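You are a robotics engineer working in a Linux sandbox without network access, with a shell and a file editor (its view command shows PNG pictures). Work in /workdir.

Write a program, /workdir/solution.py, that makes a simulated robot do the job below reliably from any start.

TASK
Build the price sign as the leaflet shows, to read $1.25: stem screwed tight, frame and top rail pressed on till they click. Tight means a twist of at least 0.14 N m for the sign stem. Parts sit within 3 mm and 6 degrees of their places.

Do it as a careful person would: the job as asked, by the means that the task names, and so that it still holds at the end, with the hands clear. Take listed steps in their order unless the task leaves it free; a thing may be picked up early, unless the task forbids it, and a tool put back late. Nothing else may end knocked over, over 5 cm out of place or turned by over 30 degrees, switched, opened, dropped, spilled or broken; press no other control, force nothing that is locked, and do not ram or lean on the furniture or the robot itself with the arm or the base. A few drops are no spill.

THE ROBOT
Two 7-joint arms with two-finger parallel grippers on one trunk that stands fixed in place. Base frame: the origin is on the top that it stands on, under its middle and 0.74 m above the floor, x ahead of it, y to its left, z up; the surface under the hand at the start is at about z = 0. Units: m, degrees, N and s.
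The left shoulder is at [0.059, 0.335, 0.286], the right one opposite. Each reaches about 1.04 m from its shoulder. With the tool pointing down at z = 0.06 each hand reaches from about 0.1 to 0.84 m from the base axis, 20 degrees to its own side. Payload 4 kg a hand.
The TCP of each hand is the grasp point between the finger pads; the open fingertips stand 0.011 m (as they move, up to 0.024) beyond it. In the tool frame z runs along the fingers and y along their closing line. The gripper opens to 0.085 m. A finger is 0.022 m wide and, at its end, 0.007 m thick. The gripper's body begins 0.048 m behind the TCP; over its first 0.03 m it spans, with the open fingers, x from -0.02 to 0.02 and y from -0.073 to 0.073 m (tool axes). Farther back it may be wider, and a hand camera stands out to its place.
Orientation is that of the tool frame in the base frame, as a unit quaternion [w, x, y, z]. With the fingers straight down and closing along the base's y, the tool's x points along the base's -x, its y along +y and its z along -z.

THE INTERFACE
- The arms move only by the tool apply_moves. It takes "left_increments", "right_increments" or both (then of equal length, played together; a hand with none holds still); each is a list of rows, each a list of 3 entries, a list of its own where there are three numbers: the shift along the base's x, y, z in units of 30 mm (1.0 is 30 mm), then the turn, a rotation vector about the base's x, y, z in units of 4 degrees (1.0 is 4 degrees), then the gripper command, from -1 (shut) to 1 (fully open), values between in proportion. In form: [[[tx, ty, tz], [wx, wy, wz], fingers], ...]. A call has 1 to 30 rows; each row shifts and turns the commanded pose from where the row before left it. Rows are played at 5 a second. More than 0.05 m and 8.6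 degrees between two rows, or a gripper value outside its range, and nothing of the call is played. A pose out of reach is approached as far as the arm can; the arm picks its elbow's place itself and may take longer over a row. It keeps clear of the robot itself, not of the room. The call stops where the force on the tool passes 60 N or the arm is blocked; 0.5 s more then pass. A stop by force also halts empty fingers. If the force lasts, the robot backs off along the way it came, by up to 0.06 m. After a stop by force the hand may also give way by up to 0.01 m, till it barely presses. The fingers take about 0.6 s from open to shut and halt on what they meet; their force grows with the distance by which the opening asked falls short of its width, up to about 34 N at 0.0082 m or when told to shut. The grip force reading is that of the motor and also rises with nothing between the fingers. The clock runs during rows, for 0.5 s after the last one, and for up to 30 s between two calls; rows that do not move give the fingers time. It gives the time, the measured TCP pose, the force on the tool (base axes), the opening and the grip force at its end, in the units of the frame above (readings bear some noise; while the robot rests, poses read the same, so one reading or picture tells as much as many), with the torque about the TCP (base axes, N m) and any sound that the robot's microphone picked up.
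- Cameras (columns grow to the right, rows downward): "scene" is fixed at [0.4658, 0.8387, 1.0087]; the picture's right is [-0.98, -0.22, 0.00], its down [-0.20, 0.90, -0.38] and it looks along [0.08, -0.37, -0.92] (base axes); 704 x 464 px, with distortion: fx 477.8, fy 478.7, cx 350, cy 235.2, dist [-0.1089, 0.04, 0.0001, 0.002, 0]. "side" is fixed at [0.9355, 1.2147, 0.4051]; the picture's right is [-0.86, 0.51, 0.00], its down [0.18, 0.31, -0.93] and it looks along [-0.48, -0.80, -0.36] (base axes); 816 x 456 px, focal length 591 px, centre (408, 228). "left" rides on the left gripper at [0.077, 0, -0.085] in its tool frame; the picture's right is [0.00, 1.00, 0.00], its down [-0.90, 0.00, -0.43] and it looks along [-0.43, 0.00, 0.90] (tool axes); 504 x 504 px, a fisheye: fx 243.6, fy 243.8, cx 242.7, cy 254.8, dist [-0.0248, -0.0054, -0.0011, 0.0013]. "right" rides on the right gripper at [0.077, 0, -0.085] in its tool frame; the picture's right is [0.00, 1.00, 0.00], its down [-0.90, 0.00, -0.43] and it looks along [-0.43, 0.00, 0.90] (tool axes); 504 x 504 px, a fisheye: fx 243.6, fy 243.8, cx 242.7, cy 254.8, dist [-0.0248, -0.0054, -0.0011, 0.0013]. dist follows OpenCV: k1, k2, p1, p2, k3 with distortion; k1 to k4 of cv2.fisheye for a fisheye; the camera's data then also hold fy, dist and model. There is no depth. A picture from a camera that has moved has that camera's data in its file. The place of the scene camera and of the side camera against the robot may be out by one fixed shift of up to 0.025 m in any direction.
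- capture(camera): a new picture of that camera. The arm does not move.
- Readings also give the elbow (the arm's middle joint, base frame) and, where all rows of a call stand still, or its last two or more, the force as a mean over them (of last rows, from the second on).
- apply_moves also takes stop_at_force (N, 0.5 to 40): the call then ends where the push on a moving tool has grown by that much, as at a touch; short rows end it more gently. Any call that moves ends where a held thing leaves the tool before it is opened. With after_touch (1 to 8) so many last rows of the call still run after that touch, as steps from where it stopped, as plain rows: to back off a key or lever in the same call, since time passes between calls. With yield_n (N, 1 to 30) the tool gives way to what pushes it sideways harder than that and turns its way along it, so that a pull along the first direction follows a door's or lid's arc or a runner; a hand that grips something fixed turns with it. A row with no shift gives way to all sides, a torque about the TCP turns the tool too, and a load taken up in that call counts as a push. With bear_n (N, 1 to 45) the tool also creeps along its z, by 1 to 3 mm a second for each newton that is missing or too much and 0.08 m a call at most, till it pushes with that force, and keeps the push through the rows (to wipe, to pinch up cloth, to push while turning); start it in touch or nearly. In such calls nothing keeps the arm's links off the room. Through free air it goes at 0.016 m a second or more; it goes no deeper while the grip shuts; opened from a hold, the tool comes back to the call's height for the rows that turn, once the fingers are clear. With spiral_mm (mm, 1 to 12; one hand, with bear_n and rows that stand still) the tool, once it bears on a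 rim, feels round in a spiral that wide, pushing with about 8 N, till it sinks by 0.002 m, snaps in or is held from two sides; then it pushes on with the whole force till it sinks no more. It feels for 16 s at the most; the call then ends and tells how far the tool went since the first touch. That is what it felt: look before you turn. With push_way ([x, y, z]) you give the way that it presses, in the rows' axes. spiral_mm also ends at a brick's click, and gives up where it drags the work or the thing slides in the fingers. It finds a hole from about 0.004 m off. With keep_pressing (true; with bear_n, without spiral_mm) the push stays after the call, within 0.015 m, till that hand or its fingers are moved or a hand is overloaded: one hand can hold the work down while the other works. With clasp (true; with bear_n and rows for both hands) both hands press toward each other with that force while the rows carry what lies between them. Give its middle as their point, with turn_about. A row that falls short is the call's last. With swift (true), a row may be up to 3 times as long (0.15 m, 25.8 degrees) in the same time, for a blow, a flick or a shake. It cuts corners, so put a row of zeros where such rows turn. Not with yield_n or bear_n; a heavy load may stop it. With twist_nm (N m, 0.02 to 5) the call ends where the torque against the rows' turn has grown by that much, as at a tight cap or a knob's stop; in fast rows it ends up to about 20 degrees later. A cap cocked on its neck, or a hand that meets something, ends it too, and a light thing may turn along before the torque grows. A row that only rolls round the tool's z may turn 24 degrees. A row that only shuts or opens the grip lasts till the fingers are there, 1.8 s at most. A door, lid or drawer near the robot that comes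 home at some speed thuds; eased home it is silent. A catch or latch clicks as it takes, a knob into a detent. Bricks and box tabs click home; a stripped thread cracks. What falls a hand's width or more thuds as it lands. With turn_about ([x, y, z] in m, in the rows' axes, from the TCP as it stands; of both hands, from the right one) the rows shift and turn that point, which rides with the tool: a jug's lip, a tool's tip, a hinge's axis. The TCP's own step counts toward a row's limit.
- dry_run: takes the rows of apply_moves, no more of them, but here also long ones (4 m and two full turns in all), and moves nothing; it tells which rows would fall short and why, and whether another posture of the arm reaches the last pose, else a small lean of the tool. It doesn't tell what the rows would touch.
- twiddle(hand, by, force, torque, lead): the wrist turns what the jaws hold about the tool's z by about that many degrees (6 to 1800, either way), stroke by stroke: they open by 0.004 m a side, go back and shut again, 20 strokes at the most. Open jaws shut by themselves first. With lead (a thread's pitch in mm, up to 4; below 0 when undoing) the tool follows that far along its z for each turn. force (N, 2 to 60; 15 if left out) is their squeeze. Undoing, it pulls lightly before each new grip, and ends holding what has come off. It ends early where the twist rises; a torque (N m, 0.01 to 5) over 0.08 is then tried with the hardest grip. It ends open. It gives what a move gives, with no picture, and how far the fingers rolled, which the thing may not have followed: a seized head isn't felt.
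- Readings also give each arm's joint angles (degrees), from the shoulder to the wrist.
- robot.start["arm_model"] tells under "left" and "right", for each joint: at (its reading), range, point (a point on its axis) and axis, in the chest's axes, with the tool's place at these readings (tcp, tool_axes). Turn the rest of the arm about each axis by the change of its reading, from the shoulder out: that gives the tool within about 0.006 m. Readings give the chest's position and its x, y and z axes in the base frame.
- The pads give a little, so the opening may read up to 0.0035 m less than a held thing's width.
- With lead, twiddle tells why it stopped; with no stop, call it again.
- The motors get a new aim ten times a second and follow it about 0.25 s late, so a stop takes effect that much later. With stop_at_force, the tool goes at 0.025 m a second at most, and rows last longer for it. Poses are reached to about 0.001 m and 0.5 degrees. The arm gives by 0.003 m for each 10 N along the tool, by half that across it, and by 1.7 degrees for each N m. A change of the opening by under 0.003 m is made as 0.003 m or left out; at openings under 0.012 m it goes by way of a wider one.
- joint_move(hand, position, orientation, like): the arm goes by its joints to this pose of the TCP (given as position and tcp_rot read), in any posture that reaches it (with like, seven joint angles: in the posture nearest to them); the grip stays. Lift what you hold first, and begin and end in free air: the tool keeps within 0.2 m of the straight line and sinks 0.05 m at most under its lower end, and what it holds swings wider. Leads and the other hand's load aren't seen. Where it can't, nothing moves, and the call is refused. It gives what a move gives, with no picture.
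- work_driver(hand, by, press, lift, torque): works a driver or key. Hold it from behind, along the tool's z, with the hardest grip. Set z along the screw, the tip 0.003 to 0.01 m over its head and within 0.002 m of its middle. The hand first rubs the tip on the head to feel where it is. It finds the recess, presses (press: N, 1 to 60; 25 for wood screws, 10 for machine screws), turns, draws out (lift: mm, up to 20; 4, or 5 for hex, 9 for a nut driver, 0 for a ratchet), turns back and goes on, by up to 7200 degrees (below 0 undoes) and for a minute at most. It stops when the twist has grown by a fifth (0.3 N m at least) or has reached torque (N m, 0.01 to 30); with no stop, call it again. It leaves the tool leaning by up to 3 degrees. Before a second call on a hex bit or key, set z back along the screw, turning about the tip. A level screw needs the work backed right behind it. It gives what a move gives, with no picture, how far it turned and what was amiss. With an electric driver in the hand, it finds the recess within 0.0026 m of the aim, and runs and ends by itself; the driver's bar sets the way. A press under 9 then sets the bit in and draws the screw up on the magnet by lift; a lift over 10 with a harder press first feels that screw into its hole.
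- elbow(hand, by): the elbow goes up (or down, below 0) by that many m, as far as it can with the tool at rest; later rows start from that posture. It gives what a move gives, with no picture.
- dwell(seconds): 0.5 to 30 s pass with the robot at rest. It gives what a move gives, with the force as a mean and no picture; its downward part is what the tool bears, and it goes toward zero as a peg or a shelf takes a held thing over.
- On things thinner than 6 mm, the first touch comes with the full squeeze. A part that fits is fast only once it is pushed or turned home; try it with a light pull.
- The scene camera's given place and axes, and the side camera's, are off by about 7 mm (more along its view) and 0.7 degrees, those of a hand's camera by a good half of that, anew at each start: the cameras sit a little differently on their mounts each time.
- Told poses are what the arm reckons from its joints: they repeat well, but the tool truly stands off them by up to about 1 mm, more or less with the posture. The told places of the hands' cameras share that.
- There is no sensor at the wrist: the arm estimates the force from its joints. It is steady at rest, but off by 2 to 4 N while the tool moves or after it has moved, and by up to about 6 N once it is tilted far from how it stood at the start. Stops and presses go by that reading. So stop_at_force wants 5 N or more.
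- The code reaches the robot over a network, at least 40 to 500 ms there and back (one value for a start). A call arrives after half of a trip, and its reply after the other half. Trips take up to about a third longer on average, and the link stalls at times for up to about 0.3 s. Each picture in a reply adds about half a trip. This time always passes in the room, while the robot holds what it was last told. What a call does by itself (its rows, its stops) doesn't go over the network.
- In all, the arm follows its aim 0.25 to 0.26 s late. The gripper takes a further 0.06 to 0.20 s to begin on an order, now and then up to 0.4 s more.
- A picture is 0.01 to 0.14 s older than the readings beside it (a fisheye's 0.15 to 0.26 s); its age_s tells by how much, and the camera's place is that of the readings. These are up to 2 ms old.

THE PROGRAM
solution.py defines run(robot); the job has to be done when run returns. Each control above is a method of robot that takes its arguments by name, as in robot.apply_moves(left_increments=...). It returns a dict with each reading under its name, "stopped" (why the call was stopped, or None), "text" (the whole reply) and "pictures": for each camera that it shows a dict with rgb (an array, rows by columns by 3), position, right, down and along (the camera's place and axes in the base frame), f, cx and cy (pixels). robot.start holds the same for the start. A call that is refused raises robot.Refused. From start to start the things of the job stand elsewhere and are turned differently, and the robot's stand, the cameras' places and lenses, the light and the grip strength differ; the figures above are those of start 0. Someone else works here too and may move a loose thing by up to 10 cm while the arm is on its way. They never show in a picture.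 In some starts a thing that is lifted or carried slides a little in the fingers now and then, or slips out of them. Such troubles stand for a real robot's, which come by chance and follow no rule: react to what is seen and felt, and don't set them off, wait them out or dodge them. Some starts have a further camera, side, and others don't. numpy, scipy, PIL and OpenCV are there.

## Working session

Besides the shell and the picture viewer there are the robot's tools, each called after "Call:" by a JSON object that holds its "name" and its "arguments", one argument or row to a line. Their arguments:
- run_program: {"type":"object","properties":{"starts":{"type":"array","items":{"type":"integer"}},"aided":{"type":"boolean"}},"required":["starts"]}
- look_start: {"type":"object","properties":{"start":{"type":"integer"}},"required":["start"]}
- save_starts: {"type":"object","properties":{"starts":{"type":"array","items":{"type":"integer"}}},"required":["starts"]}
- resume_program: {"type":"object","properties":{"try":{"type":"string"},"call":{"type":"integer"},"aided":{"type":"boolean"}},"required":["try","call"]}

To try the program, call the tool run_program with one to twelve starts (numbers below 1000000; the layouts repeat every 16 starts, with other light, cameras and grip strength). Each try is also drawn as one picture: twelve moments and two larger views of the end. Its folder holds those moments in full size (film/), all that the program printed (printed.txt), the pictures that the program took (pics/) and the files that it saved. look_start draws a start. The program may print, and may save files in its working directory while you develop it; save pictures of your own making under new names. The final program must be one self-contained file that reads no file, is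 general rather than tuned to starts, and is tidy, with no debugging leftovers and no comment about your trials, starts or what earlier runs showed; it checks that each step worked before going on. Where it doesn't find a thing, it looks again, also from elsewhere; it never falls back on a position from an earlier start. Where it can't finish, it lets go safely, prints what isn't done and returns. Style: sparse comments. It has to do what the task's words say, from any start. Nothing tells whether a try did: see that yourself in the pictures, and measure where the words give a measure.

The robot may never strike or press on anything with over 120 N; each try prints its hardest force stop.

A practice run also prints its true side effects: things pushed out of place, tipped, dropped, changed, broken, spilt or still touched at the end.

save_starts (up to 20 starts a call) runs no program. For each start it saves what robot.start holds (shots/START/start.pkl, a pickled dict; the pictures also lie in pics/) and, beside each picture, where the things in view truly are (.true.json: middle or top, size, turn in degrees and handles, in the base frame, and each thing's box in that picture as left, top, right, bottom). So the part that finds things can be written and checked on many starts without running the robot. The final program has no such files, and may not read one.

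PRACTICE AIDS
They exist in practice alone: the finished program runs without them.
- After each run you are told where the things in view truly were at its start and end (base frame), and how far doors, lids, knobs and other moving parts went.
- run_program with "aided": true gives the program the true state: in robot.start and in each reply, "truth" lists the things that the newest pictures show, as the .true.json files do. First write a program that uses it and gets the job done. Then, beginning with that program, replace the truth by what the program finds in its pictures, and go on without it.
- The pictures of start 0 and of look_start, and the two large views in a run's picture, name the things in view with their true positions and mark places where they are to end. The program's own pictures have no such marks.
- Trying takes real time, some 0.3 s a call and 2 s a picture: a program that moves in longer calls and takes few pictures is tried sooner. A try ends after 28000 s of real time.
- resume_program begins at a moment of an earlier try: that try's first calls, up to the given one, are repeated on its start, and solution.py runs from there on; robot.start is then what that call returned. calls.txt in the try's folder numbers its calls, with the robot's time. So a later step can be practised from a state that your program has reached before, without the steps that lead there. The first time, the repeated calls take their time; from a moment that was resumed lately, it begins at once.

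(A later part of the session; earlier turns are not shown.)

Call:
{"name": "run_program", "arguments": {
  "starts": [711,712,713,714,715,716,717,718,719,731,733,735],
  "aided": false
}}

```text
start 711: the program ran to its end; ended at 794 s after 384 calls; force stops 0; side effects: none; picture: runs/037_start711/film.png
truly, at the start (base frame, m): sign foot middle [0.478, 0.561, 0.016], turned -74.0 degrees; sale flash middle [0.685, 0.57, 0.044], turned -123.0 degrees; dollar tile middle [0.394, 0.327, 0.038], turned -159.0 degrees; numeral one tile middle [0.486, 0.287, 0.038], turned -159.0 degrees; numeral two tile middle [0.419, 0.261, 0.038], turned -159.0 degrees; numeral five tile middle [0.436, 0.418, 0.038], turned -159.0 degrees; sign stem middle [0.627, 0.365, 0.012], turned 147.0 degrees; sign frame middle [0.727, 0.496, 0.059], turned -123.0 degrees; top rail middle [0.671, 0.729, 0.008], turned -165.0 degrees; numeral nine tile middle [0.369, 0.392, 0.038], turned -159.0 degrees; numeral seven tile middle [0.461, 0.352, 0.038], turned -159.0 degrees; orange t-shirt middle [0.089, 0.135, 0.035], its own corners (two of the hem, then the upper outer ends) [[0.007, 0.193, 0.002], [0.052, 0.114, 0.001], [0.088, 0.036, 0.001], [0.12, 0.222, 0.001]], the middle of its top edge [0.185, 0.094, 0.01], 22% lying open; numeral block middle [0.428, 0.34, 0.01], turned -159.0 degrees; fitting block middle [0.693, 0.517, 0.01], turned -123.0 degrees; leaflet middle [0.743, 0.253, 0.133], turned -135.0 degrees
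truly, at the end (base frame, m): sign foot middle [0.478, 0.561, 0.016], turned -75.0 degrees; sale flash middle [0.478, 0.561, 0.22], turned -135.0 degrees; dollar tile middle [0.526, 0.608, 0.136], turned -135.0 degrees; numeral one tile middle [0.494, 0.576, 0.136], turned -135.0 degrees; numeral two tile middle [0.462, 0.545, 0.136], turned -135.0 degrees; numeral five tile middle [0.429, 0.513, 0.136], turned -135.0 degrees; sign stem middle [0.478, 0.561, 0.056], turned 139.0 degrees; sign frame middle [0.478, 0.561, 0.129], turned -135.0 degrees; top rail middle [0.478, 0.561, 0.185], turned 45.0 degrees; numeral nine tile middle [0.369, 0.393, 0.038], turned -159.0 degrees; numeral seven tile middle [0.461, 0.353, 0.038], turned -159.0 degrees; orange t-shirt middle [0.089, 0.135, 0.035], its own corners (two of the hem, then the upper outer ends) [[0.007, 0.193, 0.002], [0.052, 0.114, 0.001], [0.088, 0.036, 0.001], [0.12, 0.222, 0.001]], the middle of its top edge [0.185, 0.094, 0.01], 22% lying open; numeral block middle [0.427, 0.34, 0.01], turned -159.0 degrees; fitting block middle [0.693, 0.517, 0.01], turned -123.0 degrees
Trouble: the foot is not where it was seen
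The sign is built.
REAL 1397 s, CPU 60 s, SIM 794 s

start 712: the program ran to its end; ended at 790 s after 356 calls; force stops 0; side effects: none; picture: runs/037_start712/film.png
truly, at the start (base frame, m): sign foot middle [0.496, 0.518, 0.016], turned -33.0 degrees; sale flash middle [0.711, 0.632, 0.044], turned -126.0 degrees; dollar tile middle [0.359, 0.357, 0.038], turned -132.0 degrees; numeral one tile middle [0.459, 0.365, 0.038], turned -132.0 degrees; numeral two tile middle [0.411, 0.311, 0.038], turned -132.0 degrees; numeral five tile middle [0.354, 0.458, 0.038], turned -132.0 degrees; sign stem middle [0.591, 0.69, 0.012], turned -131.0 degrees; sign frame middle [0.749, 0.556, 0.059], turned -126.0 degrees; top rail middle [0.66, 0.674, 0.011], turned -135.0 degrees; numeral seven tile middle [0.406, 0.411, 0.038], turned -132.0 degrees; numeral nine tile middle [0.306, 0.404, 0.038], turned -132.0 degrees; numeral block middle [0.383, 0.384, 0.01], turned -132.0 degrees; fitting block middle [0.716, 0.579, 0.01], turned -126.0 degrees; orange t-shirt middle [0.089, 0.135, 0.035], its own corners (two of the hem, then the upper outer ends) [[0.007, 0.193, 0.002], [0.052, 0.114, 0.001], [0.088, 0.036, 0.001], [0.12, 0.222, 0.001]], the middle of its top edge [0.185, 0.094, 0.01], 22% lying open; leaflet middle [0.716, 0.276, 0.133], turned -142.0 degrees
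truly, at the end (base frame, m): sign foot middle [0.496, 0.518, 0.016], turned -36.0 degrees; sale flash middle [0.497, 0.518, 0.22], turned -135.0 degrees; dollar tile middle [0.544, 0.566, 0.136], turned -135.0 degrees; numeral one tile middle [0.512, 0.534, 0.136], turned -135.0 degrees; numeral two tile middle [0.481, 0.503, 0.136], turned -135.0 degrees; numeral five tile middle [0.449, 0.47, 0.136], turned -135.0 degrees; sign stem middle [0.496, 0.518, 0.056], turned 125.0 degrees; sign frame middle [0.496, 0.518, 0.129], turned -135.0 degrees; top rail middle [0.496, 0.518, 0.185], turned -135.0 degrees; numeral seven tile middle [0.407, 0.411, 0.038], turned -132.0 degrees; numeral nine tile middle [0.307, 0.404, 0.038], turned -132.0 degrees; numeral block middle [0.383, 0.384, 0.01], turned -132.0 degrees; orange t-shirt middle [0.089, 0.135, 0.035], its own corners (two of the hem, then the upper outer ends) [[0.007, 0.193, 0.002], [0.052, 0.114, 0.001], [0.088, 0.036, 0.001], [0.12, 0.222, 0.001]], the middle of its top edge [0.185, 0.094, 0.01], 22% lying open; fitting block middle [0.716, 0.579, 0.01], turned -126.0 degrees
Trouble: the stem is not tight
The sign is built.
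REAL 1405 s, CPU 54 s, SIM 790 s

start 713: the program ran to its end; ended at 845 s after 362 calls; force stops 0; side effects: none; picture: runs/037_start713/film.png
truly, at the start (base frame, m): sign foot middle [0.505, 0.572, 0.016], turned -149.0 degrees; sale flash middle [0.791, 0.641, 0.044], turned -128.0 degrees; dollar tile middle [0.395, 0.344, 0.038], turned -143.0 degrees; numeral one tile middle [0.495, 0.33, 0.038], turned -143.0 degrees; numeral two tile middle [0.437, 0.287, 0.038], turned -143.0 degrees; numeral five tile middle [0.411, 0.443, 0.038], turned -143.0 degrees; sign stem middle [0.594, 0.48, 0.012], turned -13.0 degrees; sign frame middle [0.825, 0.563, 0.059], turned -128.0 degrees; top rail middle [0.659, 0.693, 0.008], turned -166.0 degrees; numeral seven tile middle [0.453, 0.387, 0.038], turned -143.0 degrees; numeral nine tile middle [0.353, 0.4, 0.038], turned -143.0 degrees; numeral block middle [0.424, 0.365, 0.01], turned -143.0 degrees; orange t-shirt middle [0.089, 0.135, 0.035], its own corners (two of the hem, then the upper outer ends) [[0.007, 0.193, 0.002], [0.052, 0.114, 0.001], [0.088, 0.036, 0.001], [0.12, 0.222, 0.001]], the middle of its top edge [0.185, 0.094, 0.01], 22% lying open
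truly, at the end (base frame, m): sign foot middle [0.505, 0.573, 0.016], turned -152.0 degrees; sale flash middle [0.506, 0.573, 0.22], turned -135.0 degrees; dollar tile middle [0.553, 0.62, 0.136], turned -135.0 degrees; numeral one tile middle [0.521, 0.589, 0.136], turned -135.0 degrees; numeral two tile middle [0.489, 0.557, 0.136], turned -135.0 degrees; numeral five tile middle [0.457, 0.525, 0.136], turned -135.0 degrees; sign stem middle [0.505, 0.573, 0.056], turned 137.0 degrees; sign frame middle [0.505, 0.573, 0.129], turned -135.0 degrees; top rail middle [0.505, 0.573, 0.185], turned 45.0 degrees; numeral nine tile middle [0.353, 0.4, 0.038], turned -144.0 degrees; numeral seven tile middle [0.453, 0.387, 0.038], turned -143.0 degrees; numeral block middle [0.424, 0.365, 0.01], turned -143.0 degrees; orange t-shirt middle [0.089, 0.135, 0.035], its own corners (two of the hem, then the upper outer ends) [[0.007, 0.193, 0.002], [0.052, 0.114, 0.001], [0.088, 0.036, 0.001], [0.12, 0.222, 0.001]], the middle of its top edge [0.185, 0.094, 0.01], 22% lying open
Trouble: the stem is not tight
The sign is built.
REAL 1513 s, CPU 56 s, SIM 845 s

start 714: the program ran to its end; ended at 843 s after 388 calls; force stops 0; side effects: none; picture: runs/037_start714/film.png
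truly, at the start (base frame, m): sign foot middle [0.493, 0.545, 0.016], turned 15.0 degrees; sale flash middle [0.74, 0.677, 0.044], turned -128.0 degrees; dollar tile middle [0.392, 0.316, 0.038], turned -140.0 degrees; numeral one tile middle [0.492, 0.308, 0.038], turned -140.0 degrees; numeral two tile middle [0.437, 0.262, 0.038], turned -140.0 degrees; numeral five tile middle [0.403, 0.416, 0.038], turned -140.0 degrees; sign stem middle [0.601, 0.41, 0.012], turned 90.0 degrees; sign frame middle [0.775, 0.599, 0.059], turned -128.0 degrees; top rail middle [0.633, 0.734, 0.008], turned -109.0 degrees; numeral nine tile middle [0.347, 0.37, 0.038], turned -140.0 degrees; numeral seven tile middle [0.447, 0.362, 0.038], turned -140.0 degrees; numeral block middle [0.42, 0.339, 0.01], turned -140.0 degrees; orange t-shirt middle [0.089, 0.135, 0.035], its own corners (two of the hem, then the upper outer ends) [[0.007, 0.193, 0.002], [0.052, 0.114, 0.001], [0.088, 0.036, 0.001], [0.12, 0.222, 0.001]], the middle of its top edge [0.185, 0.094, 0.01], 22% lying open; leaflet middle [0.744, 0.316, 0.133], turned -135.0 degrees
truly, at the end (base frame, m): sign foot middle [0.494, 0.546, 0.016], turned 10.0 degrees; sale flash middle [0.494, 0.546, 0.22], turned -135.0 degrees; dollar tile middle [0.541, 0.594, 0.136], turned -135.0 degrees; numeral one tile middle [0.509, 0.561, 0.136], turned -135.0 degrees; numeral two tile middle [0.478, 0.53, 0.136], turned -135.0 degrees; numeral five tile middle [0.446, 0.497, 0.136], turned -135.0 degrees; sign stem middle [0.494, 0.546, 0.056], turned 125.0 degrees; sign frame middle [0.494, 0.546, 0.129], turned -135.0 degrees; top rail middle [0.494, 0.546, 0.185], turned 45.0 degrees; numeral nine tile middle [0.347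, 0.37, 0.038], turned -140.0 degrees; numeral seven tile middle [0.447, 0.362, 0.038], turned -140.0 degrees; orange t-shirt middle [0.089, 0.135, 0.035], its own corners (two of the hem, then the upper outer ends) [[0.007, 0.193, 0.002], [0.052, 0.114, 0.001], [0.088, 0.036, 0.001], [0.12, 0.222, 0.001]], the middle of its top edge [0.185, 0.094, 0.01], 22% lying open; numeral block middle [0.42, 0.339, 0.01], turned -140.0 degrees
Trouble: the tile 1. slipped out of the fingers
The sign is built.
REAL 1583 s, CPU 65 s, SIM 843 s

start 715: the program ran to its end; ended at 846 s after 377 calls; force stops 0; side effects: none; picture: runs/037_start715/film.png
truly, at the start (base frame, m): sign foot middle [0.607, 0.432, 0.016], turned -158.0 degrees; sale flash middle [0.78, 0.625, 0.044], turned -131.0 degrees; dollar tile middle [0.366, 0.355, 0.038], turned -141.0 degrees; numeral one tile middle [0.466, 0.346, 0.038], turned -141.0 degrees; numeral two tile middle [0.41, 0.3, 0.038], turned -141.0 degrees; numeral five tile middle [0.378, 0.455, 0.038], turned -141.0 degrees; sign stem middle [0.488, 0.597, 0.012], turned -109.0 degrees; sign frame middle [0.81, 0.545, 0.059], turned -131.0 degrees; top rail middle [0.66, 0.73, 0.008], turned -173.0 degrees; numeral seven tile middle [0.422, 0.4, 0.038], turned -141.0 degrees; numeral nine tile middle [0.322, 0.409, 0.038], turned -141.0 degrees; numeral block middle [0.394, 0.377, 0.01], turned -141.0 degrees; orange t-shirt middle [0.089, 0.135, 0.035], its own corners (two of the hem, then the upper outer ends) [[0.007, 0.193, 0.002], [0.052, 0.114, 0.001], [0.088, 0.036, 0.001], [0.12, 0.222, 0.001]], the middle of its top edge [0.185, 0.094, 0.01], 22% lying open; fitting block middle [0.78,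 0.571, 0.01], turned -131.0 degrees; leaflet middle [0.802, 0.326, 0.133], turned -134.0 degrees
truly, at the end (base frame, m): sign foot middle [0.605, 0.432, 0.016], turned -162.0 degrees; sale flash middle [0.606, 0.432, 0.22], turned -134.0 degrees; dollar tile middle [0.653, 0.479, 0.136], turned -135.0 degrees; numeral one tile middle [0.621, 0.447, 0.136], turned -135.0 degrees; numeral two tile middle [0.59, 0.416, 0.136], turned -135.0 degrees; numeral five tile middle [0.557, 0.383, 0.136], turned -135.0 degrees; sign stem middle [0.605, 0.432, 0.056], turned 114.0 degrees; sign frame middle [0.605, 0.432, 0.129], turned -135.0 degrees; top rail middle [0.605, 0.432, 0.185], turned 45.0 degrees; numeral nine tile middle [0.322, 0.409, 0.038], turned -141.0 degrees; numeral seven tile middle [0.422, 0.4, 0.038], turned -141.0 degrees; numeral block middle [0.394, 0.377, 0.01], turned -141.0 degrees; orange t-shirt middle [0.089, 0.135, 0.035], its own corners (two of the hem, then the upper outer ends) [[0.007, 0.193, 0.002], [0.052, 0.114, 0.001], [0.088, 0.036, 0.001], [0.12, 0.222, 0.001]], the middle of its top edge [0.185, 0.094, 0.01], 22% lying open
Trouble: the stem is not tight
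The sign is built.
REAL 1384 s, CPU 57 s, SIM 846 s

start 716: the program ran to its end; ended at 751 s after 363 calls; force stops 0; side effects: none; picture: runs/037_start716/film.png
truly, at the start (base frame, m): sign foot middle [0.6, 0.432, 0.016], turned -123.0 degrees; sale flash middle [0.731, 0.657, 0.044], turned -118.0 degrees; dollar tile middle [0.406, 0.295, 0.038], turned -136.0 degrees; numeral one tile middle [0.506, 0.295, 0.038], turned -136.0 degrees; numeral two tile middle [0.454, 0.245, 0.038], turned -136.0 degrees; numeral five tile middle [0.409, 0.396, 0.038], turned -136.0 degrees; sign stem middle [0.559, 0.558, 0.012], turned 40.0 degrees; sign frame middle [0.779, 0.586, 0.059], turned -118.0 degrees; top rail middle [0.648, 0.734, 0.008], turned 25.0 degrees; numeral nine tile middle [0.357, 0.346, 0.038], turned -136.0 degrees; numeral seven tile middle [0.458, 0.345, 0.038], turned -136.0 degrees; numeral block middle [0.432, 0.32, 0.01], turned -136.0 degrees; orange t-shirt middle [0.089, 0.135, 0.035], its own corners (two of the hem, then the upper outer ends) [[0.007, 0.193, 0.002], [0.052, 0.114, 0.001], [0.088, 0.036, 0.001], [0.12, 0.222, 0.001]], the middle of its top edge [0.185, 0.094, 0.01], 22% lying open
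truly, at the end (base frame, m): sign foot middle [0.6, 0.431, 0.016], turned -125.0 degrees; sale flash middle [0.6, 0.432, 0.22], turned -135.0 degrees; dollar tile middle [0.648, 0.48, 0.136], turned -135.0 degrees; numeral one tile middle [0.616, 0.448, 0.136], turned -135.0 degrees; numeral two tile middle [0.584, 0.416, 0.136], turned -136.0 degrees; numeral five tile middle [0.551, 0.384, 0.136], turned -135.0 degrees; sign stem middle [0.6, 0.431, 0.056], turned 115.0 degrees; sign frame middle [0.6, 0.431, 0.129], turned -135.0 degrees; top rail middle [0.6, 0.431, 0.185], turned 45.0 degrees; numeral nine tile middle [0.356, 0.346, 0.038], turned -136.0 degrees; numeral seven tile middle [0.457, 0.346, 0.038], turned -136.0 degrees; orange t-shirt middle [0.089, 0.135, 0.035], its own corners (two of the hem, then the upper outer ends) [[0.007, 0.193, 0.002], [0.052, 0.114, 0.001], [0.088, 0.036, 0.001], [0.12, 0.222, 0.001]], the middle of its top edge [0.185, 0.094, 0.01], 22% lying open; numeral block middle [0.431, 0.321, 0.01], turned -136.0 degrees
The sign is built.
REAL 1365 s, CPU 57 s, SIM 750 s

start 717: the program ran to its end; ended at 895 s after 426 calls; force stops 0; side effects: none; picture: runs/037_start717/film.png
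truly, at the start (base frame, m): sign foot middle [0.561, 0.463, 0.016], turned 50.0 degrees; sale flash middle [0.741, 0.632, 0.044], turned -128.0 degrees; dollar tile middle [0.434, 0.282, 0.038], turned -145.0 degrees; numeral one tile middle [0.533, 0.265, 0.038], turned -145.0 degrees; numeral two tile middle [0.473, 0.224, 0.038], turned -145.0 degrees; numeral five tile middle [0.453, 0.381, 0.038], turned -145.0 degrees; sign stem middle [0.528, 0.63, 0.012], turned -134.0 degrees; sign frame middle [0.776, 0.555, 0.059], turned -128.0 degrees; top rail middle [0.641, 0.747, 0.008], turned -159.0 degrees; numeral nine tile middle [0.394, 0.34, 0.038], turned -145.0 degrees; numeral seven tile middle [0.493, 0.323, 0.038], turned -145.0 degrees; fitting block middle [0.744, 0.579, 0.01], turned -128.0 degrees; numeral block middle [0.463, 0.302, 0.01], turned -145.0 degrees; orange t-shirt middle [0.089, 0.135, 0.035], its own corners (two of the hem, then the upper outer ends) [[0.007, 0.193, 0.002], [0.052, 0.114, 0.001], [0.088, 0.036, 0.001], [0.12, 0.222, 0.001]], the middle of its top edge [0.185, 0.094, 0.01], 22% lying open; leaflet middle [0.782, 0.308, 0.133], turned -138.0 degrees
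truly, at the end (base frame, m): sign foot middle [0.561, 0.463, 0.016], turned 49.0 degrees; sale flash middle [0.561, 0.463, 0.22], turned -136.0 degrees; dollar tile middle [0.609, 0.51, 0.136], turned -135.0 degrees; numeral one tile middle [0.576, 0.479, 0.136], turned -135.0 degrees; numeral two tile middle [0.545, 0.448, 0.136], turned -135.0 degrees; numeral five tile middle [0.514, 0.415, 0.136], turned -135.0 degrees; sign stem middle [0.561, 0.463, 0.056], turned 123.0 degrees; sign frame middle [0.561, 0.463, 0.129], turned -135.0 degrees; top rail middle [0.561, 0.463, 0.185], turned 45.0 degrees; numeral nine tile middle [0.394, 0.34, 0.038], turned -146.0 degrees; orange t-shirt middle [0.089, 0.135, 0.035], its own corners (two of the hem, then the upper outer ends) [[0.007, 0.193, 0.002], [0.052, 0.114, 0.001], [0.088, 0.036, 0.001], [0.12, 0.222, 0.001]], the middle of its top edge [0.185, 0.094, 0.01], 22% lying open; numeral seven tile middle [0.493, 0.323, 0.038], turned -146.0 degrees; numeral block middle [0.463, 0.303, 0.01], turned -146.0 degrees
Trouble: the tile 5 does not sit as it should
The sign is built.
REAL 1558 s, CPU 76 s, SIM 895 s

start 718: the program ran to its end; ended at 946 s after 407 calls; force stops 0; side effects: none; picture: runs/037_start718/film.png
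truly, at the start (base frame, m): sign foot middle [0.615, 0.427, 0.016], turned -62.0 degrees; sale flash middle [0.718, 0.699, 0.044], turned -133.0 degrees; dollar tile middle [0.424, 0.335, 0.038], turned -132.0 degrees; numeral one tile middle [0.524, 0.341, 0.038], turned -132.0 degrees; numeral two tile middle [0.476, 0.288, 0.038], turned -132.0 degrees; numeral five tile middle [0.421, 0.435, 0.038], turned -132.0 degrees; sign stem middle [0.514, 0.504, 0.012], turned -25.0 degrees; sign frame middle [0.746, 0.619, 0.059], turned -133.0 degrees; top rail middle [0.592, 0.709, 0.008], turned -157.0 degrees; numeral seven tile middle [0.473, 0.388, 0.038], turned -132.0 degrees; numeral nine tile middle [0.372, 0.382, 0.038], turned -132.0 degrees; numeral block middle [0.448, 0.361, 0.01], turned -132.0 degrees; orange t-shirt middle [0.089, 0.135, 0.035], its own corners (two of the hem, then the upper outer ends) [[0.007, 0.193, 0.002], [0.052, 0.114, 0.001], [0.088, 0.036, 0.001], [0.12, 0.222, 0.001]], the middle of its top edge [0.185, 0.094, 0.01], 22% lying open; leaflet middle [0.698, 0.231, 0.133], turned -135.0 degrees
truly, at the end (base frame, m): sign foot middle [0.614, 0.428, 0.016], turned -64.0 degrees; sale flash middle [0.615, 0.428, 0.22], turned -135.0 degrees; dollar tile middle [0.662, 0.475, 0.136], turned -135.0 degrees; numeral one tile middle [0.631, 0.443, 0.136], turned -135.0 degrees; numeral two tile middle [0.598, 0.412, 0.136], turned -135.0 degrees; numeral five tile middle [0.566, 0.379, 0.136], turned -135.0 degrees; sign stem middle [0.614, 0.428, 0.056], turned 105.0 degrees; sign frame middle [0.614, 0.428, 0.129], turned -135.0 degrees; top rail middle [0.614, 0.428, 0.185], turned 45.0 degrees; numeral nine tile middle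 [0.373, 0.382, 0.038], turned -133.0 degrees; numeral seven tile middle [0.473, 0.387, 0.038], turned -133.0 degrees; orange t-shirt middle [0.089, 0.135, 0.035], its own corners (two of the hem, then the upper outer ends) [[0.007, 0.193, 0.002], [0.052, 0.114, 0.001], [0.088, 0.036, 0.001], [0.12, 0.222, 0.001]], the middle of its top edge [0.185, 0.094, 0.01], 22% lying open; numeral block middle [0.449, 0.361, 0.01], turned -133.0 degrees; fitting block middle [0.716, 0.646, 0.01], turned -133.0 degrees
Trouble: the stem is not tight
Trouble: the rail slipped out of the fingers
The sign is built.
REAL 1555 s, CPU 80 s, SIM 946 s

start 719: the program ran to its end; ended at 738 s after 354 calls; force stops 0; side effects: none; picture: runs/037_start719/film.png
truly, at the start (base frame, m): sign foot middle [0.592, 0.521, 0.016], turned -143.0 degrees; sale flash middle [0.73, 0.752, 0.044], turned -119.0 degrees; dollar tile middle [0.502, 0.33, 0.038], turned -142.0 degrees; numeral one tile middle [0.602, 0.32, 0.038], turned -142.0 degrees; numeral two tile middle [0.545, 0.275, 0.038], turned -142.0 degrees; numeral five tile middle [0.515, 0.43, 0.038], turned -142.0 degrees; sign stem middle [0.375, 0.417, 0.012], turned -35.0 degrees; sign frame middle [0.777, 0.681, 0.059], turned -119.0 degrees; top rail middle [0.482, 0.583, 0.008], turned 46.0 degrees; numeral nine tile middle [0.458, 0.385, 0.038], turned -142.0 degrees; numeral seven tile middle [0.558, 0.375, 0.038], turned -142.0 degrees; numeral block middle [0.53, 0.352, 0.01], turned -142.0 degrees; orange t-shirt middle [0.125, 0.17, 0.035], its own corners (two of the hem, then the upper outer ends) [[0.042, 0.229, 0.002], [0.087, 0.149, 0.001], [0.123, 0.071, 0.001], [0.155, 0.258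, 0.001]], the middle of its top edge [0.22, 0.129, 0.01], 22% lying open; fitting block middle [0.742, 0.7, 0.01], turned -119.0 degrees; leaflet middle [0.832, 0.353, 0.133], turned -137.0 degrees
truly, at the end (base frame, m): sign foot middle [0.592, 0.521, 0.016], turned -143.0 degrees; sale flash middle [0.592, 0.521, 0.22], turned -120.0 degrees; dollar tile middle [0.625, 0.58, 0.136], turned -120.0 degrees; numeral one tile middle [0.602, 0.541, 0.136], turned -120.0 degrees; numeral two tile middle [0.58, 0.502, 0.136], turned -120.0 degrees; numeral five tile middle [0.558, 0.462, 0.136], turned -120.0 degrees; sign stem middle [0.592, 0.521, 0.056], turned 136.0 degrees; sign frame middle [0.592, 0.521, 0.129], turned -120.0 degrees; top rail middle [0.592, 0.521, 0.185], turned 60.0 degrees; numeral nine tile middle [0.457, 0.386, 0.038], turned -142.0 degrees; orange t-shirt middle [0.125, 0.17, 0.035], its own corners (two of the hem, then the upper outer ends) [[0.042, 0.229, 0.002], [0.087, 0.149, 0.001], [0.123, 0.071, 0.001], [0.155, 0.258, 0.001]], the middle of its top edge [0.22, 0.129, 0.01], 22% lying open; numeral seven tile middle [0.557, 0.376, 0.038], turned -142.0 degrees; numeral block middle [0.529, 0.353, 0.01], turned -142.0 degrees
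The sign is built.
REAL 1310 s, CPU 59 s, SIM 738 s

start 731: the program ran to its end; ended at 1107 s after 492 calls; force stops 0; side effects: none; picture: runs/037_start731/film.png
truly, at the start (base frame, m): sign foot middle [0.607, 0.432, 0.016], turned -158.0 degrees; sale flash middle [0.78, 0.625, 0.044], turned -131.0 degrees; dollar tile middle [0.366, 0.355, 0.038], turned -141.0 degrees; numeral one tile middle [0.466, 0.346, 0.038], turned -141.0 degrees; numeral two tile middle [0.41, 0.3, 0.038], turned -141.0 degrees; numeral five tile middle [0.378, 0.455, 0.038], turned -141.0 degrees; sign stem middle [0.488, 0.597, 0.012], turned -109.0 degrees; sign frame middle [0.81, 0.545, 0.059], turned -131.0 degrees; top rail middle [0.66, 0.73, 0.008], turned -173.0 degrees; numeral seven tile middle [0.422, 0.4, 0.038], turned -141.0 degrees; numeral nine tile middle [0.322, 0.409, 0.038], turned -141.0 degrees; numeral block middle [0.394, 0.377, 0.01], turned -141.0 degrees; orange t-shirt middle [0.089, 0.135, 0.035], its own corners (two of the hem, then the upper outer ends) [[0.007, 0.193, 0.002], [0.052, 0.114, 0.001], [0.088, 0.036, 0.001], [0.12, 0.222, 0.001]], the middle of its top edge [0.185, 0.094, 0.01], 22% lying open
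truly, at the end (base frame, m): sign foot middle [0.607, 0.432, 0.016], turned -158.0 degrees; sale flash middle [0.606, 0.433, 0.22], turned -135.0 degrees; dollar tile middle [0.655, 0.48, 0.136], turned -135.0 degrees; numeral one tile middle [0.622, 0.448, 0.136], turned -135.0 degrees; numeral two tile middle [0.591, 0.416, 0.136], turned -135.0 degrees; numeral five tile middle [0.558, 0.384, 0.136], turned -135.0 degrees; sign stem middle [0.607, 0.432, 0.056], turned 109.0 degrees; sign frame middle [0.607, 0.432, 0.129], turned -135.0 degrees; top rail middle [0.607, 0.432, 0.185], turned -135.0 degrees; numeral nine tile middle [0.321, 0.41, 0.038], turned -141.0 degrees; numeral seven tile middle [0.42, 0.402, 0.038], turned -141.0 degrees; numeral block middle [0.393, 0.378, 0.01], turned -141.0 degrees; orange t-shirt middle [0.089, 0.135, 0.035], its own corners (two of the hem, then the upper outer ends) [[0.007, 0.193, 0.002], [0.052, 0.114, 0.001], [0.088, 0.036, 0.001], [0.12, 0.222, 0.001]], the middle of its top edge [0.185, 0.094, 0.01], 22% lying open
Trouble: the tile $ slipped out of the fingers
Trouble: the rail slipped out of the fingers
Trouble: the rail slipped out of the fingers
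The sign is built.
REAL 1843 s, CPU 107 s, SIM 1107 s

start 733: the program ran to its end; ended at 1087 s after 483 calls; force stops 0; side effects: none; picture: runs/037_start733/film.png
truly, at the start (base frame, m): sign foot middle [0.561, 0.463, 0.016], turned 50.0 degrees; sale flash middle [0.741, 0.632, 0.044], turned -128.0 degrees; dollar tile middle [0.434, 0.282, 0.038], turned -145.0 degrees; numeral one tile middle [0.533, 0.265, 0.038], turned -145.0 degrees; numeral two tile middle [0.473, 0.224, 0.038], turned -145.0 degrees; numeral five tile middle [0.453, 0.381, 0.038], turned -145.0 degrees; sign stem middle [0.528, 0.63, 0.012], turned -134.0 degrees; sign frame middle [0.776, 0.555, 0.059], turned -128.0 degrees; top rail middle [0.641, 0.747, 0.008], turned -159.0 degrees; numeral nine tile middle [0.394, 0.34, 0.038], turned -145.0 degrees; numeral seven tile middle [0.493, 0.323, 0.038], turned -145.0 degrees; orange t-shirt middle [0.089, 0.135, 0.035], its own corners (two of the hem, then the upper outer ends) [[0.007, 0.193, 0.002], [0.052, 0.114, 0.001], [0.088, 0.036, 0.001], [0.12, 0.222, 0.001]], the middle of its top edge [0.185, 0.094, 0.01], 22% lying open; numeral block middle [0.463, 0.302, 0.01], turned -145.0 degrees; fitting block middle [0.744, 0.579, 0.01], turned -128.0 degrees
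truly, at the end (base frame, m): sign foot middle [0.561, 0.463, 0.016], turned 45.0 degrees; sale flash middle [0.561, 0.464, 0.22], turned -135.0 degrees; dollar tile middle [0.608, 0.511, 0.136], turned -135.0 degrees; numeral one tile middle [0.577, 0.479, 0.136], turned -135.0 degrees; numeral two tile middle [0.545, 0.448, 0.136], turned -135.0 degrees; numeral five tile middle [0.513, 0.415, 0.136], turned -135.0 degrees; sign stem middle [0.561, 0.463, 0.056], turned 120.0 degrees; sign frame middle [0.561, 0.463, 0.129], turned -135.0 degrees; top rail middle [0.561, 0.463, 0.185], turned 45.0 degrees; numeral nine tile middle [0.394, 0.34, 0.038], turned -146.0 degrees; orange t-shirt middle [0.089, 0.135, 0.035], its own corners (two of the hem, then the upper outer ends) [[0.007, 0.193, 0.002], [0.052, 0.114, 0.001], [0.088, 0.036, 0.001], [0.12, 0.222, 0.001]], the middle of its top edge [0.185, 0.094, 0.01], 22% lying open; numeral seven tile middle [0.493, 0.323, 0.038], turned -145.0 degrees; numeral block middle [0.463, 0.303, 0.01], turned -146.0 degrees
Trouble: the stem is not tight
Trouble: the stem is not tight
Trouble: the stem is not tight
Trouble: the tile 5 does not sit as it should
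Trouble: the tile 5 does not sit as it should
Trouble: the tile 5 does not sit as it should
The sign is built.
REAL 1772 s, CPU 90 s, SIM 1087 s

start 735: the program ran to its end; ended at 887 s after 406 calls; force stops 0; side effects: none; picture: runs/037_start735/film.png
truly, at the start (base frame, m): sign foot middle [0.592, 0.521, 0.016], turned -143.0 degrees; sale flash middle [0.73, 0.752, 0.044], turned -119.0 degrees; dollar tile middle [0.502, 0.33, 0.038], turned -142.0 degrees; numeral one tile middle [0.602, 0.32, 0.038], turned -142.0 degrees; numeral two tile middle [0.545, 0.275, 0.038], turned -142.0 degrees; numeral five tile middle [0.515, 0.43, 0.038], turned -142.0 degrees; sign stem middle [0.375, 0.417, 0.012], turned -35.0 degrees; sign frame middle [0.777, 0.681, 0.059], turned -119.0 degrees; top rail middle [0.482, 0.583, 0.008], turned 46.0 degrees; numeral nine tile middle [0.458, 0.385, 0.038], turned -142.0 degrees; numeral seven tile middle [0.558, 0.375, 0.038], turned -142.0 degrees; numeral block middle [0.53, 0.352, 0.01], turned -142.0 degrees; orange t-shirt middle [0.125, 0.17, 0.035], its own corners (two of the hem, then the upper outer ends) [[0.042, 0.229, 0.002], [0.087, 0.149, 0.001], [0.123, 0.071, 0.001], [0.155, 0.258, 0.001]], the middle of its top edge [0.22, 0.129, 0.01], 22% lying open
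truly, at the end (base frame, m): sign foot middle [0.592, 0.521, 0.016], turned -143.0 degrees; sale flash middle [0.592, 0.521, 0.22], turned -120.0 degrees; dollar tile middle [0.625, 0.579, 0.136], turned -120.0 degrees; numeral one tile middle [0.603, 0.54, 0.136], turned -120.0 degrees; numeral two tile middle [0.581, 0.502, 0.136], turned -120.0 degrees; numeral five tile middle [0.558, 0.462, 0.136], turned -120.0 degrees; sign stem middle [0.592, 0.521, 0.056], turned 130.0 degrees; sign frame middle [0.592, 0.521, 0.129], turned -120.0 degrees; top rail middle [0.592, 0.521, 0.185], turned 60.0 degrees; numeral nine tile middle [0.457, 0.386, 0.038], turned -142.0 degrees; orange t-shirt middle [0.125, 0.17, 0.035], its own corners (two of the hem, then the upper outer ends) [[0.042, 0.229, 0.002], [0.087, 0.149, 0.001], [0.123, 0.071, 0.001], [0.155, 0.258, 0.001]], the middle of its top edge [0.22, 0.129, 0.01], 22% lying open; numeral seven tile middle [0.557, 0.376, 0.038], turned -142.0 degrees; numeral block middle [0.529, 0.354, 0.01], turned -142.0 degrees
Trouble: the tile 5 slipped out of the fingers
The sign is built.
REAL 1490 s, CPU 73 s, SIM 887 s
```

```bash
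cd /workdir && ls && wc -l src/*.py solution.py && cat runs/037_start733/notes.txt | head -150
```

```text
dev
pics
runs
shots
solution.py
src
start0
   206 src/a_geom.py
   210 src/b_parts.py
   239 src/c_vision.py
   155 src/d_search.py
   261 src/e_arm.py
   265 src/f_cell.py
   433 src/g_handling.py
   203 src/h_job.py
  2033 solution.py
  4005 total
#15 candidate leaflet: False 0.56 0.58
#15 candidate leaflet: False 0.47 0.31
#15 candidate leaflet: False 0.53 0.58
#15 located leaflet: 1.18
#15 candidate foot: False 0.72 0.93
#15 candidate foot: False 0.72 0.93
#15 candidate foot: False 0.71 0.93
#15 located foot: 1.68
#15 candidate fitting block: False 0.68 0.37
#15 candidate fitting block: False 0.68 0.84
#15 candidate fitting block: False 0.65 0.84
#15 candidate fitting block: False 0.62 0.38
#15 candidate fitting block: False 0.62 0.37
#15 candidate fitting block: False 0.65 0.84
#15 located fitting block: 1.56
#15 candidate numeral block: False 0.42 0.88
#15 candidate numeral block: False 0.42 0.88
#15 candidate numeral block: False 0.29 0.58
#15 candidate numeral block: False 0.29 0.58
#15 candidate numeral block: False 0.29 0.52
#15 candidate numeral block: False 0.29 0.52
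#15 located numeral block: 1.34
#15 candidate rail: False 0.74 0.64
#15 candidate rail: False 0.74 0.64
#15 candidate rail: False 0.72 0.72
#15 candidate rail: False 0.72 0.72
#15 candidate rail: False 0.71 0.64
#15 candidate rail: False 0.68 0.64
#15 located rail: 1.47
#15 candidate stem: False 0.77 0.44
#15 candidate stem: False 0.77 0.47
#15 candidate stem: False 0.63 0.36
#15 candidate stem: False 0.75 0.45
#15 candidate stem: False 0.74 0.45
#15 candidate stem: False 0.72 0.47
#15 located stem: 1.27
#17 follow numeral block: 0.96 0.01 -0.44 0.00 0.00 0.00 -0.04
#17 read tile: 1. 0.90 0.44 0.40
#17 read tile: 2 0.93 0.56 0.49
#17 read tile: 7 0.94 0.63 0.60
#17 read tile: $ 0.96 0.13 0.00
#17 read tile: 5 0.94 0.72 0.42
#17 read tile: 9 0.95 0.69 0.59
#21 attitude stem: 0.56 0.76 0.30 0.21
#21 candidate stem: False 0.56 0.77
#21 candidate stem: False 0.56 0.55
#21 candidate stem: False 0.58 0.77
#21 candidate stem: False 0.58 0.38
#21 candidate stem: False 0.44 0.58
#21 candidate stem: False 0.44 0.48
#21 candidate stem: False 0.43 0.38
#21 candidate stem: False 0.43 0.23
#21 located stem: 1.38
#21 follow stem: 0.71 0.04 0.00 -0.02 -0.00 -0.04 0.00
#25 follow stem: 0.80 0.45 0.00 0.45 0.00 0.17 -0.00
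#28 grip stem: 23.90 -1.15 0.43 1.62 -0.04 0.03 -0.23
#28 lift stem: 0.00 0.00 65.00
#38 follow foot: 1.00 0.99 -0.10 0.00 0.00 0.00 -0.02
#38 hold stem: 0.79 0.51 -0.04 1.58 -0.00 -0.04 -0.02 | 0.28 0.42 0.42 | 0.14 1.31 0.75 -0.28 0.05 0.12
#38 hold stem: 0.74 0.48 -0.04 1.65 -0.00 -0.05 -0.02 | 0.28 0.42 0.42 | 0.13 1.29 0.84 -0.27 0.04 0.13
#38 held stem: 
#42 follow foot: 0.92 0.01 -0.02 0.00 0.00 0.00 0.02
#42 hold stem: 0.86 0.32 -0.12 0.71 -0.01 0.02 -0.07 | 0.25 0.36 0.39 | -0.17 1.53 0.37 -0.26 -0.01 0.09
#42 hold stem: 0.81 0.32 -0.12 0.71 -0.01 0.02 -0.07 | 0.25 0.36 0.39 | -0.17 1.53 0.37 -0.26 -0.01 0.09
#42 held stem: 
#44 aim stem: -0.01 -1.24 0.65 -0.42 0.06 0.36
#45 felt stem: -0.02 -0.08 0.40 0.19 0.06 -0.11
#46 follow foot: 1.00 0.00 0.00 0.00 0.00 0.00 -0.00
#57 follow foot: 0.93 -0.12 0.37 0.00 0.00 0.00 0.15
#57 adjust stem: 0.71 0.16 0.00 0.74 -0.00 -0.11 -0.00
#60 follow foot: 0.86 -0.87 0.54 0.00 0.00 0.00 0.02
#63 twiddle stem: None 720.00
#64 twiddle stem: the twist at the wrist rose to the torque asked for 683.00
#65 twiddle stem: the twist at the wrist rose to the torque asked for 1.00
#71 twist stem: 0.00
#72 TROUBLE foot: the stem is not tight
#74 follow foot: 0.81 0.58 -0.70 0.00 0.00 0.00 0.05
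#74 adjust stem: 0.55 0.07 0.00 -0.98 0.00 0.01 0.00
#77 follow foot: 0.76 -0.43 0.42 0.00 0.00 0.00 -0.01
#80 twiddle stem: the twist at the wrist rose to the torque asked for 2.00
#86 twist stem: 0.15
#87 TROUBLE foot: the stem is not tight
#99 follow foot: 0.85 0.28 0.58 0.00 0.00 0.00 0.03
#99 adjust stem: 0.59 0.00 -0.00 -1.04 -0.00 0.06 -0.00
#102 follow foot: 0.81 -0.72 0.06 0.00 0.00 0.00 -0.06
#105 twiddle stem: the twist at the wrist rose to the torque asked for 2.00
#111 twist stem: 0.14
#112 TROUBLE foot: the stem is not tight
#114 follow foot: 0.84 1.05 -0.14 0.00 0.00 0.00 0.06
#114 adjust stem: 0.65 -0.03 0.00 -3.73 0.00 0.20 0.00
#117 follow foot: 0.77 -1.10 0.42 0.00 0.00 0.00 0.04
#120 twiddle stem: the twist at the wrist rose to the torque asked for 2.00
#126 twist stem: 0.39
#127 yaw frame: 0 0.49 0.52 0.64 0.43 0.44 4.79
#127 yaw frame: 15 0.93 0.55 0.62 0.44 0.46 4.31
#127 yaw frame: -15 0.78 0.51 0.65 0.43 0.43 4.85
#127 yaw frame: 30 1.89 0.62 0.61 0.47 0.50 1.77
#129 follow fitting block: 0.93 -0.39 0.37 0.00 0.00 0.00 -0.08
#129 adjust frame: 0.95 -0.04 0.05 0.00 -0.16 0.00 0.01
#132 follow fitting block: 0.77 -0.56 -1.42 0.00 0.00 0.00 -0.01
#135 grip frame: 12.10 -0.38 0.77 1.09 0.07 0.27 -0.08
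#135 lift frame: 0.00 0.00 65.00
#144 follow foot: 0.86 0.28 0.11 0.00 0.00 0.00 -0.08
#144 hold frame: 0.90 -0.57 0.25 0.34 0.13 -0.02 0.24 | 0.20 0.43 0.17 | 0.57 1.33 -0.41 0.02 -0.12 0.02
#144 hold frame: 0.84 -0.57 0.25 0.34 0.13 -0.02 0.24 | 0.20 0.43 0.17 | 0.57 1.33 -0.41 0.02 -0.12 0.02
#144 held frame: 
#148 follow foot: 0.99 -0.21 0.20 0.00 0.00 0.00 -0.06
#148 hold frame: 0.98 -0.35 -0.15 -0.09 0.09 0.08 0.24 | 0.29 0.62 0.18 | 0.62 1.41 -0.88 0.00 -0.15 0.03
#148 hold frame: 0.93 -0.34 -0.15 -0.09 0.09 0.08 0.24 | 0.29 0.62 0.18 | 0.62 1.41 -0.88 0.00 -0.15 0.03
#148 held frame: 
#150 aim frame: 0.62 -0.29 -0.22 -0.11 -0.09 0.16
#151 felt frame: -0.16 0.45 1.09 0.04 -0.03 0.13
#152 follow foot: 0.82 -0.25 -0.03 0.00 0.00 0.00 0.15
#159 UNWIND right foot: 69.90 10.30 23.70 97.00 -4.20 73.50 -45.20
#163 follow foot: 0.92 0.36 -0.57 0.00 0.00 0.00 -0.16
#168 press frame: True 138.70
#173 follow foot: 0.96 1.26 -0.23 0.00 0.00 0.00 0.02
#173 adjust frame: 0.93 -0.01 0.00 0.14 0.00 0.01 0.00
#175 follow numeral block: 0.94 -0.13 -0.22 0.00 0.00 0.00 0.10
#175 adjust tile $: 0.89 -0.00 -0.02 0.00 0.06 0.00 0.02
#175 read tile $: $ 0.96 0.19 0.00
#178 follow numeral block: 0.93 -0.30 -0.38 0.00 0.00 0.00 0.09
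#181 grip tile $: 4.00 0.38 -0.23 0.29 0.20 -0.08 -0.17
#181 lift tile $: 0.00 0.00 65.00
#190 follow foot: 0.75 -1.17 0.74 0.00 0.00 0.00 0.06
#190 hold tile $: 0.96 -0.37 -0.47 -0.97 -0.12 0.60 -0.03 | 0.47 0.48 0.42 | -0.05 0.30 -1.75 -0.10 0.01 0.02
#190 hold tile $: 0.91 -0.38 -0.48 -1.04 -0.12 0.61 -0.04 | 0.45 0.47 0.42 | -0.04 0.31 -1.83 -0.09 0.01 0.02
#190 held tile $: 
#194 follow foot: 0.75 0.12 -0.13 0.00 0.00 0.00 -0.03
#194 hold tile $: 0.93 0.41 -0.11 -0.99 -0.13 -0.13 -0.08 | 0.45 0.53 0.51 | 0.22 0.34 -1.59 -0.15 0.01 0.06
#194 hold tile $: 0.88 0.56 -0.13 -1.11 -0.18 -0.31 -0.10 | 0.44 0.54 0.51 | 0.28 0.27 -1.63 -0.16 0.00 0.06
#194 held tile $: 
#196 aim tile $: -0.53 0.14 0.12 -0.09 -0.05 -0.23
#198 felt tile $: -0.42 -0.31 0.02 -0.11 0.21 -0.12
#199 follow foot: 0.99 -0.52 -0.33 0.00 0.00 0.00 -0.16
#208 follow foot: 0.93 1.23 -0.07 0.00 0.00 0.00 0.10
#208 adjust tile $: 0.69 -0.57 -0.00 1.02 -0.00 0.23 0.00
#208 read tile $: $ 0.96 0.34 0.00
#210 follow numeral block: 0.96 -0.26 0.28 0.00 0.00 0.00 -0.11
#210 adjust tile 1.: 0.88 0.15 -0.01 0.00 0.01 0.00 0.07
#210 read tile 1.: 1. 0.93 0.00 0.00
#213 follow numeral block: 0.94 0.17 -0.44 0.00 0.00 0.00 0.08
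#216 grip tile 1.: 4.00 -0.06 0.11 0.49 0.09 0.14 -0.04
#216 lift tile 1.: 0.00 0.00 65.00
#225 follow foot: 0.91 -1.42 0.44 0.00 0.00 0.00 -0.16
#225 hold tile 1.: 1.01 -0.63 -0.16 -0.95 -0.02 0.79 0.05 | 0.45 0.41 0.43 | -0.68 1.05 -1.35 -0.17 -0.03 0.21
#225 hold tile 1.: 0.96 -0.63 -0.16 -1.01 -0.02 0.80 0.05 | 0.44 0.42 0.43 | -0.69 1.04 -1.41 -0.17 -0.03 0.21
#225 held tile 1.: 
#229 follow foot: 0.88 0.45 0.17 -0.00 0.00 0.00 0.19
#229 hold tile 1.: 0.94 0.85 0.03 -0.56 0.07 -0.65 0.01 | 0.48 0.49 0.58 | -0.51 0.83 -1.19 -0.13 -0.00 0.11
```

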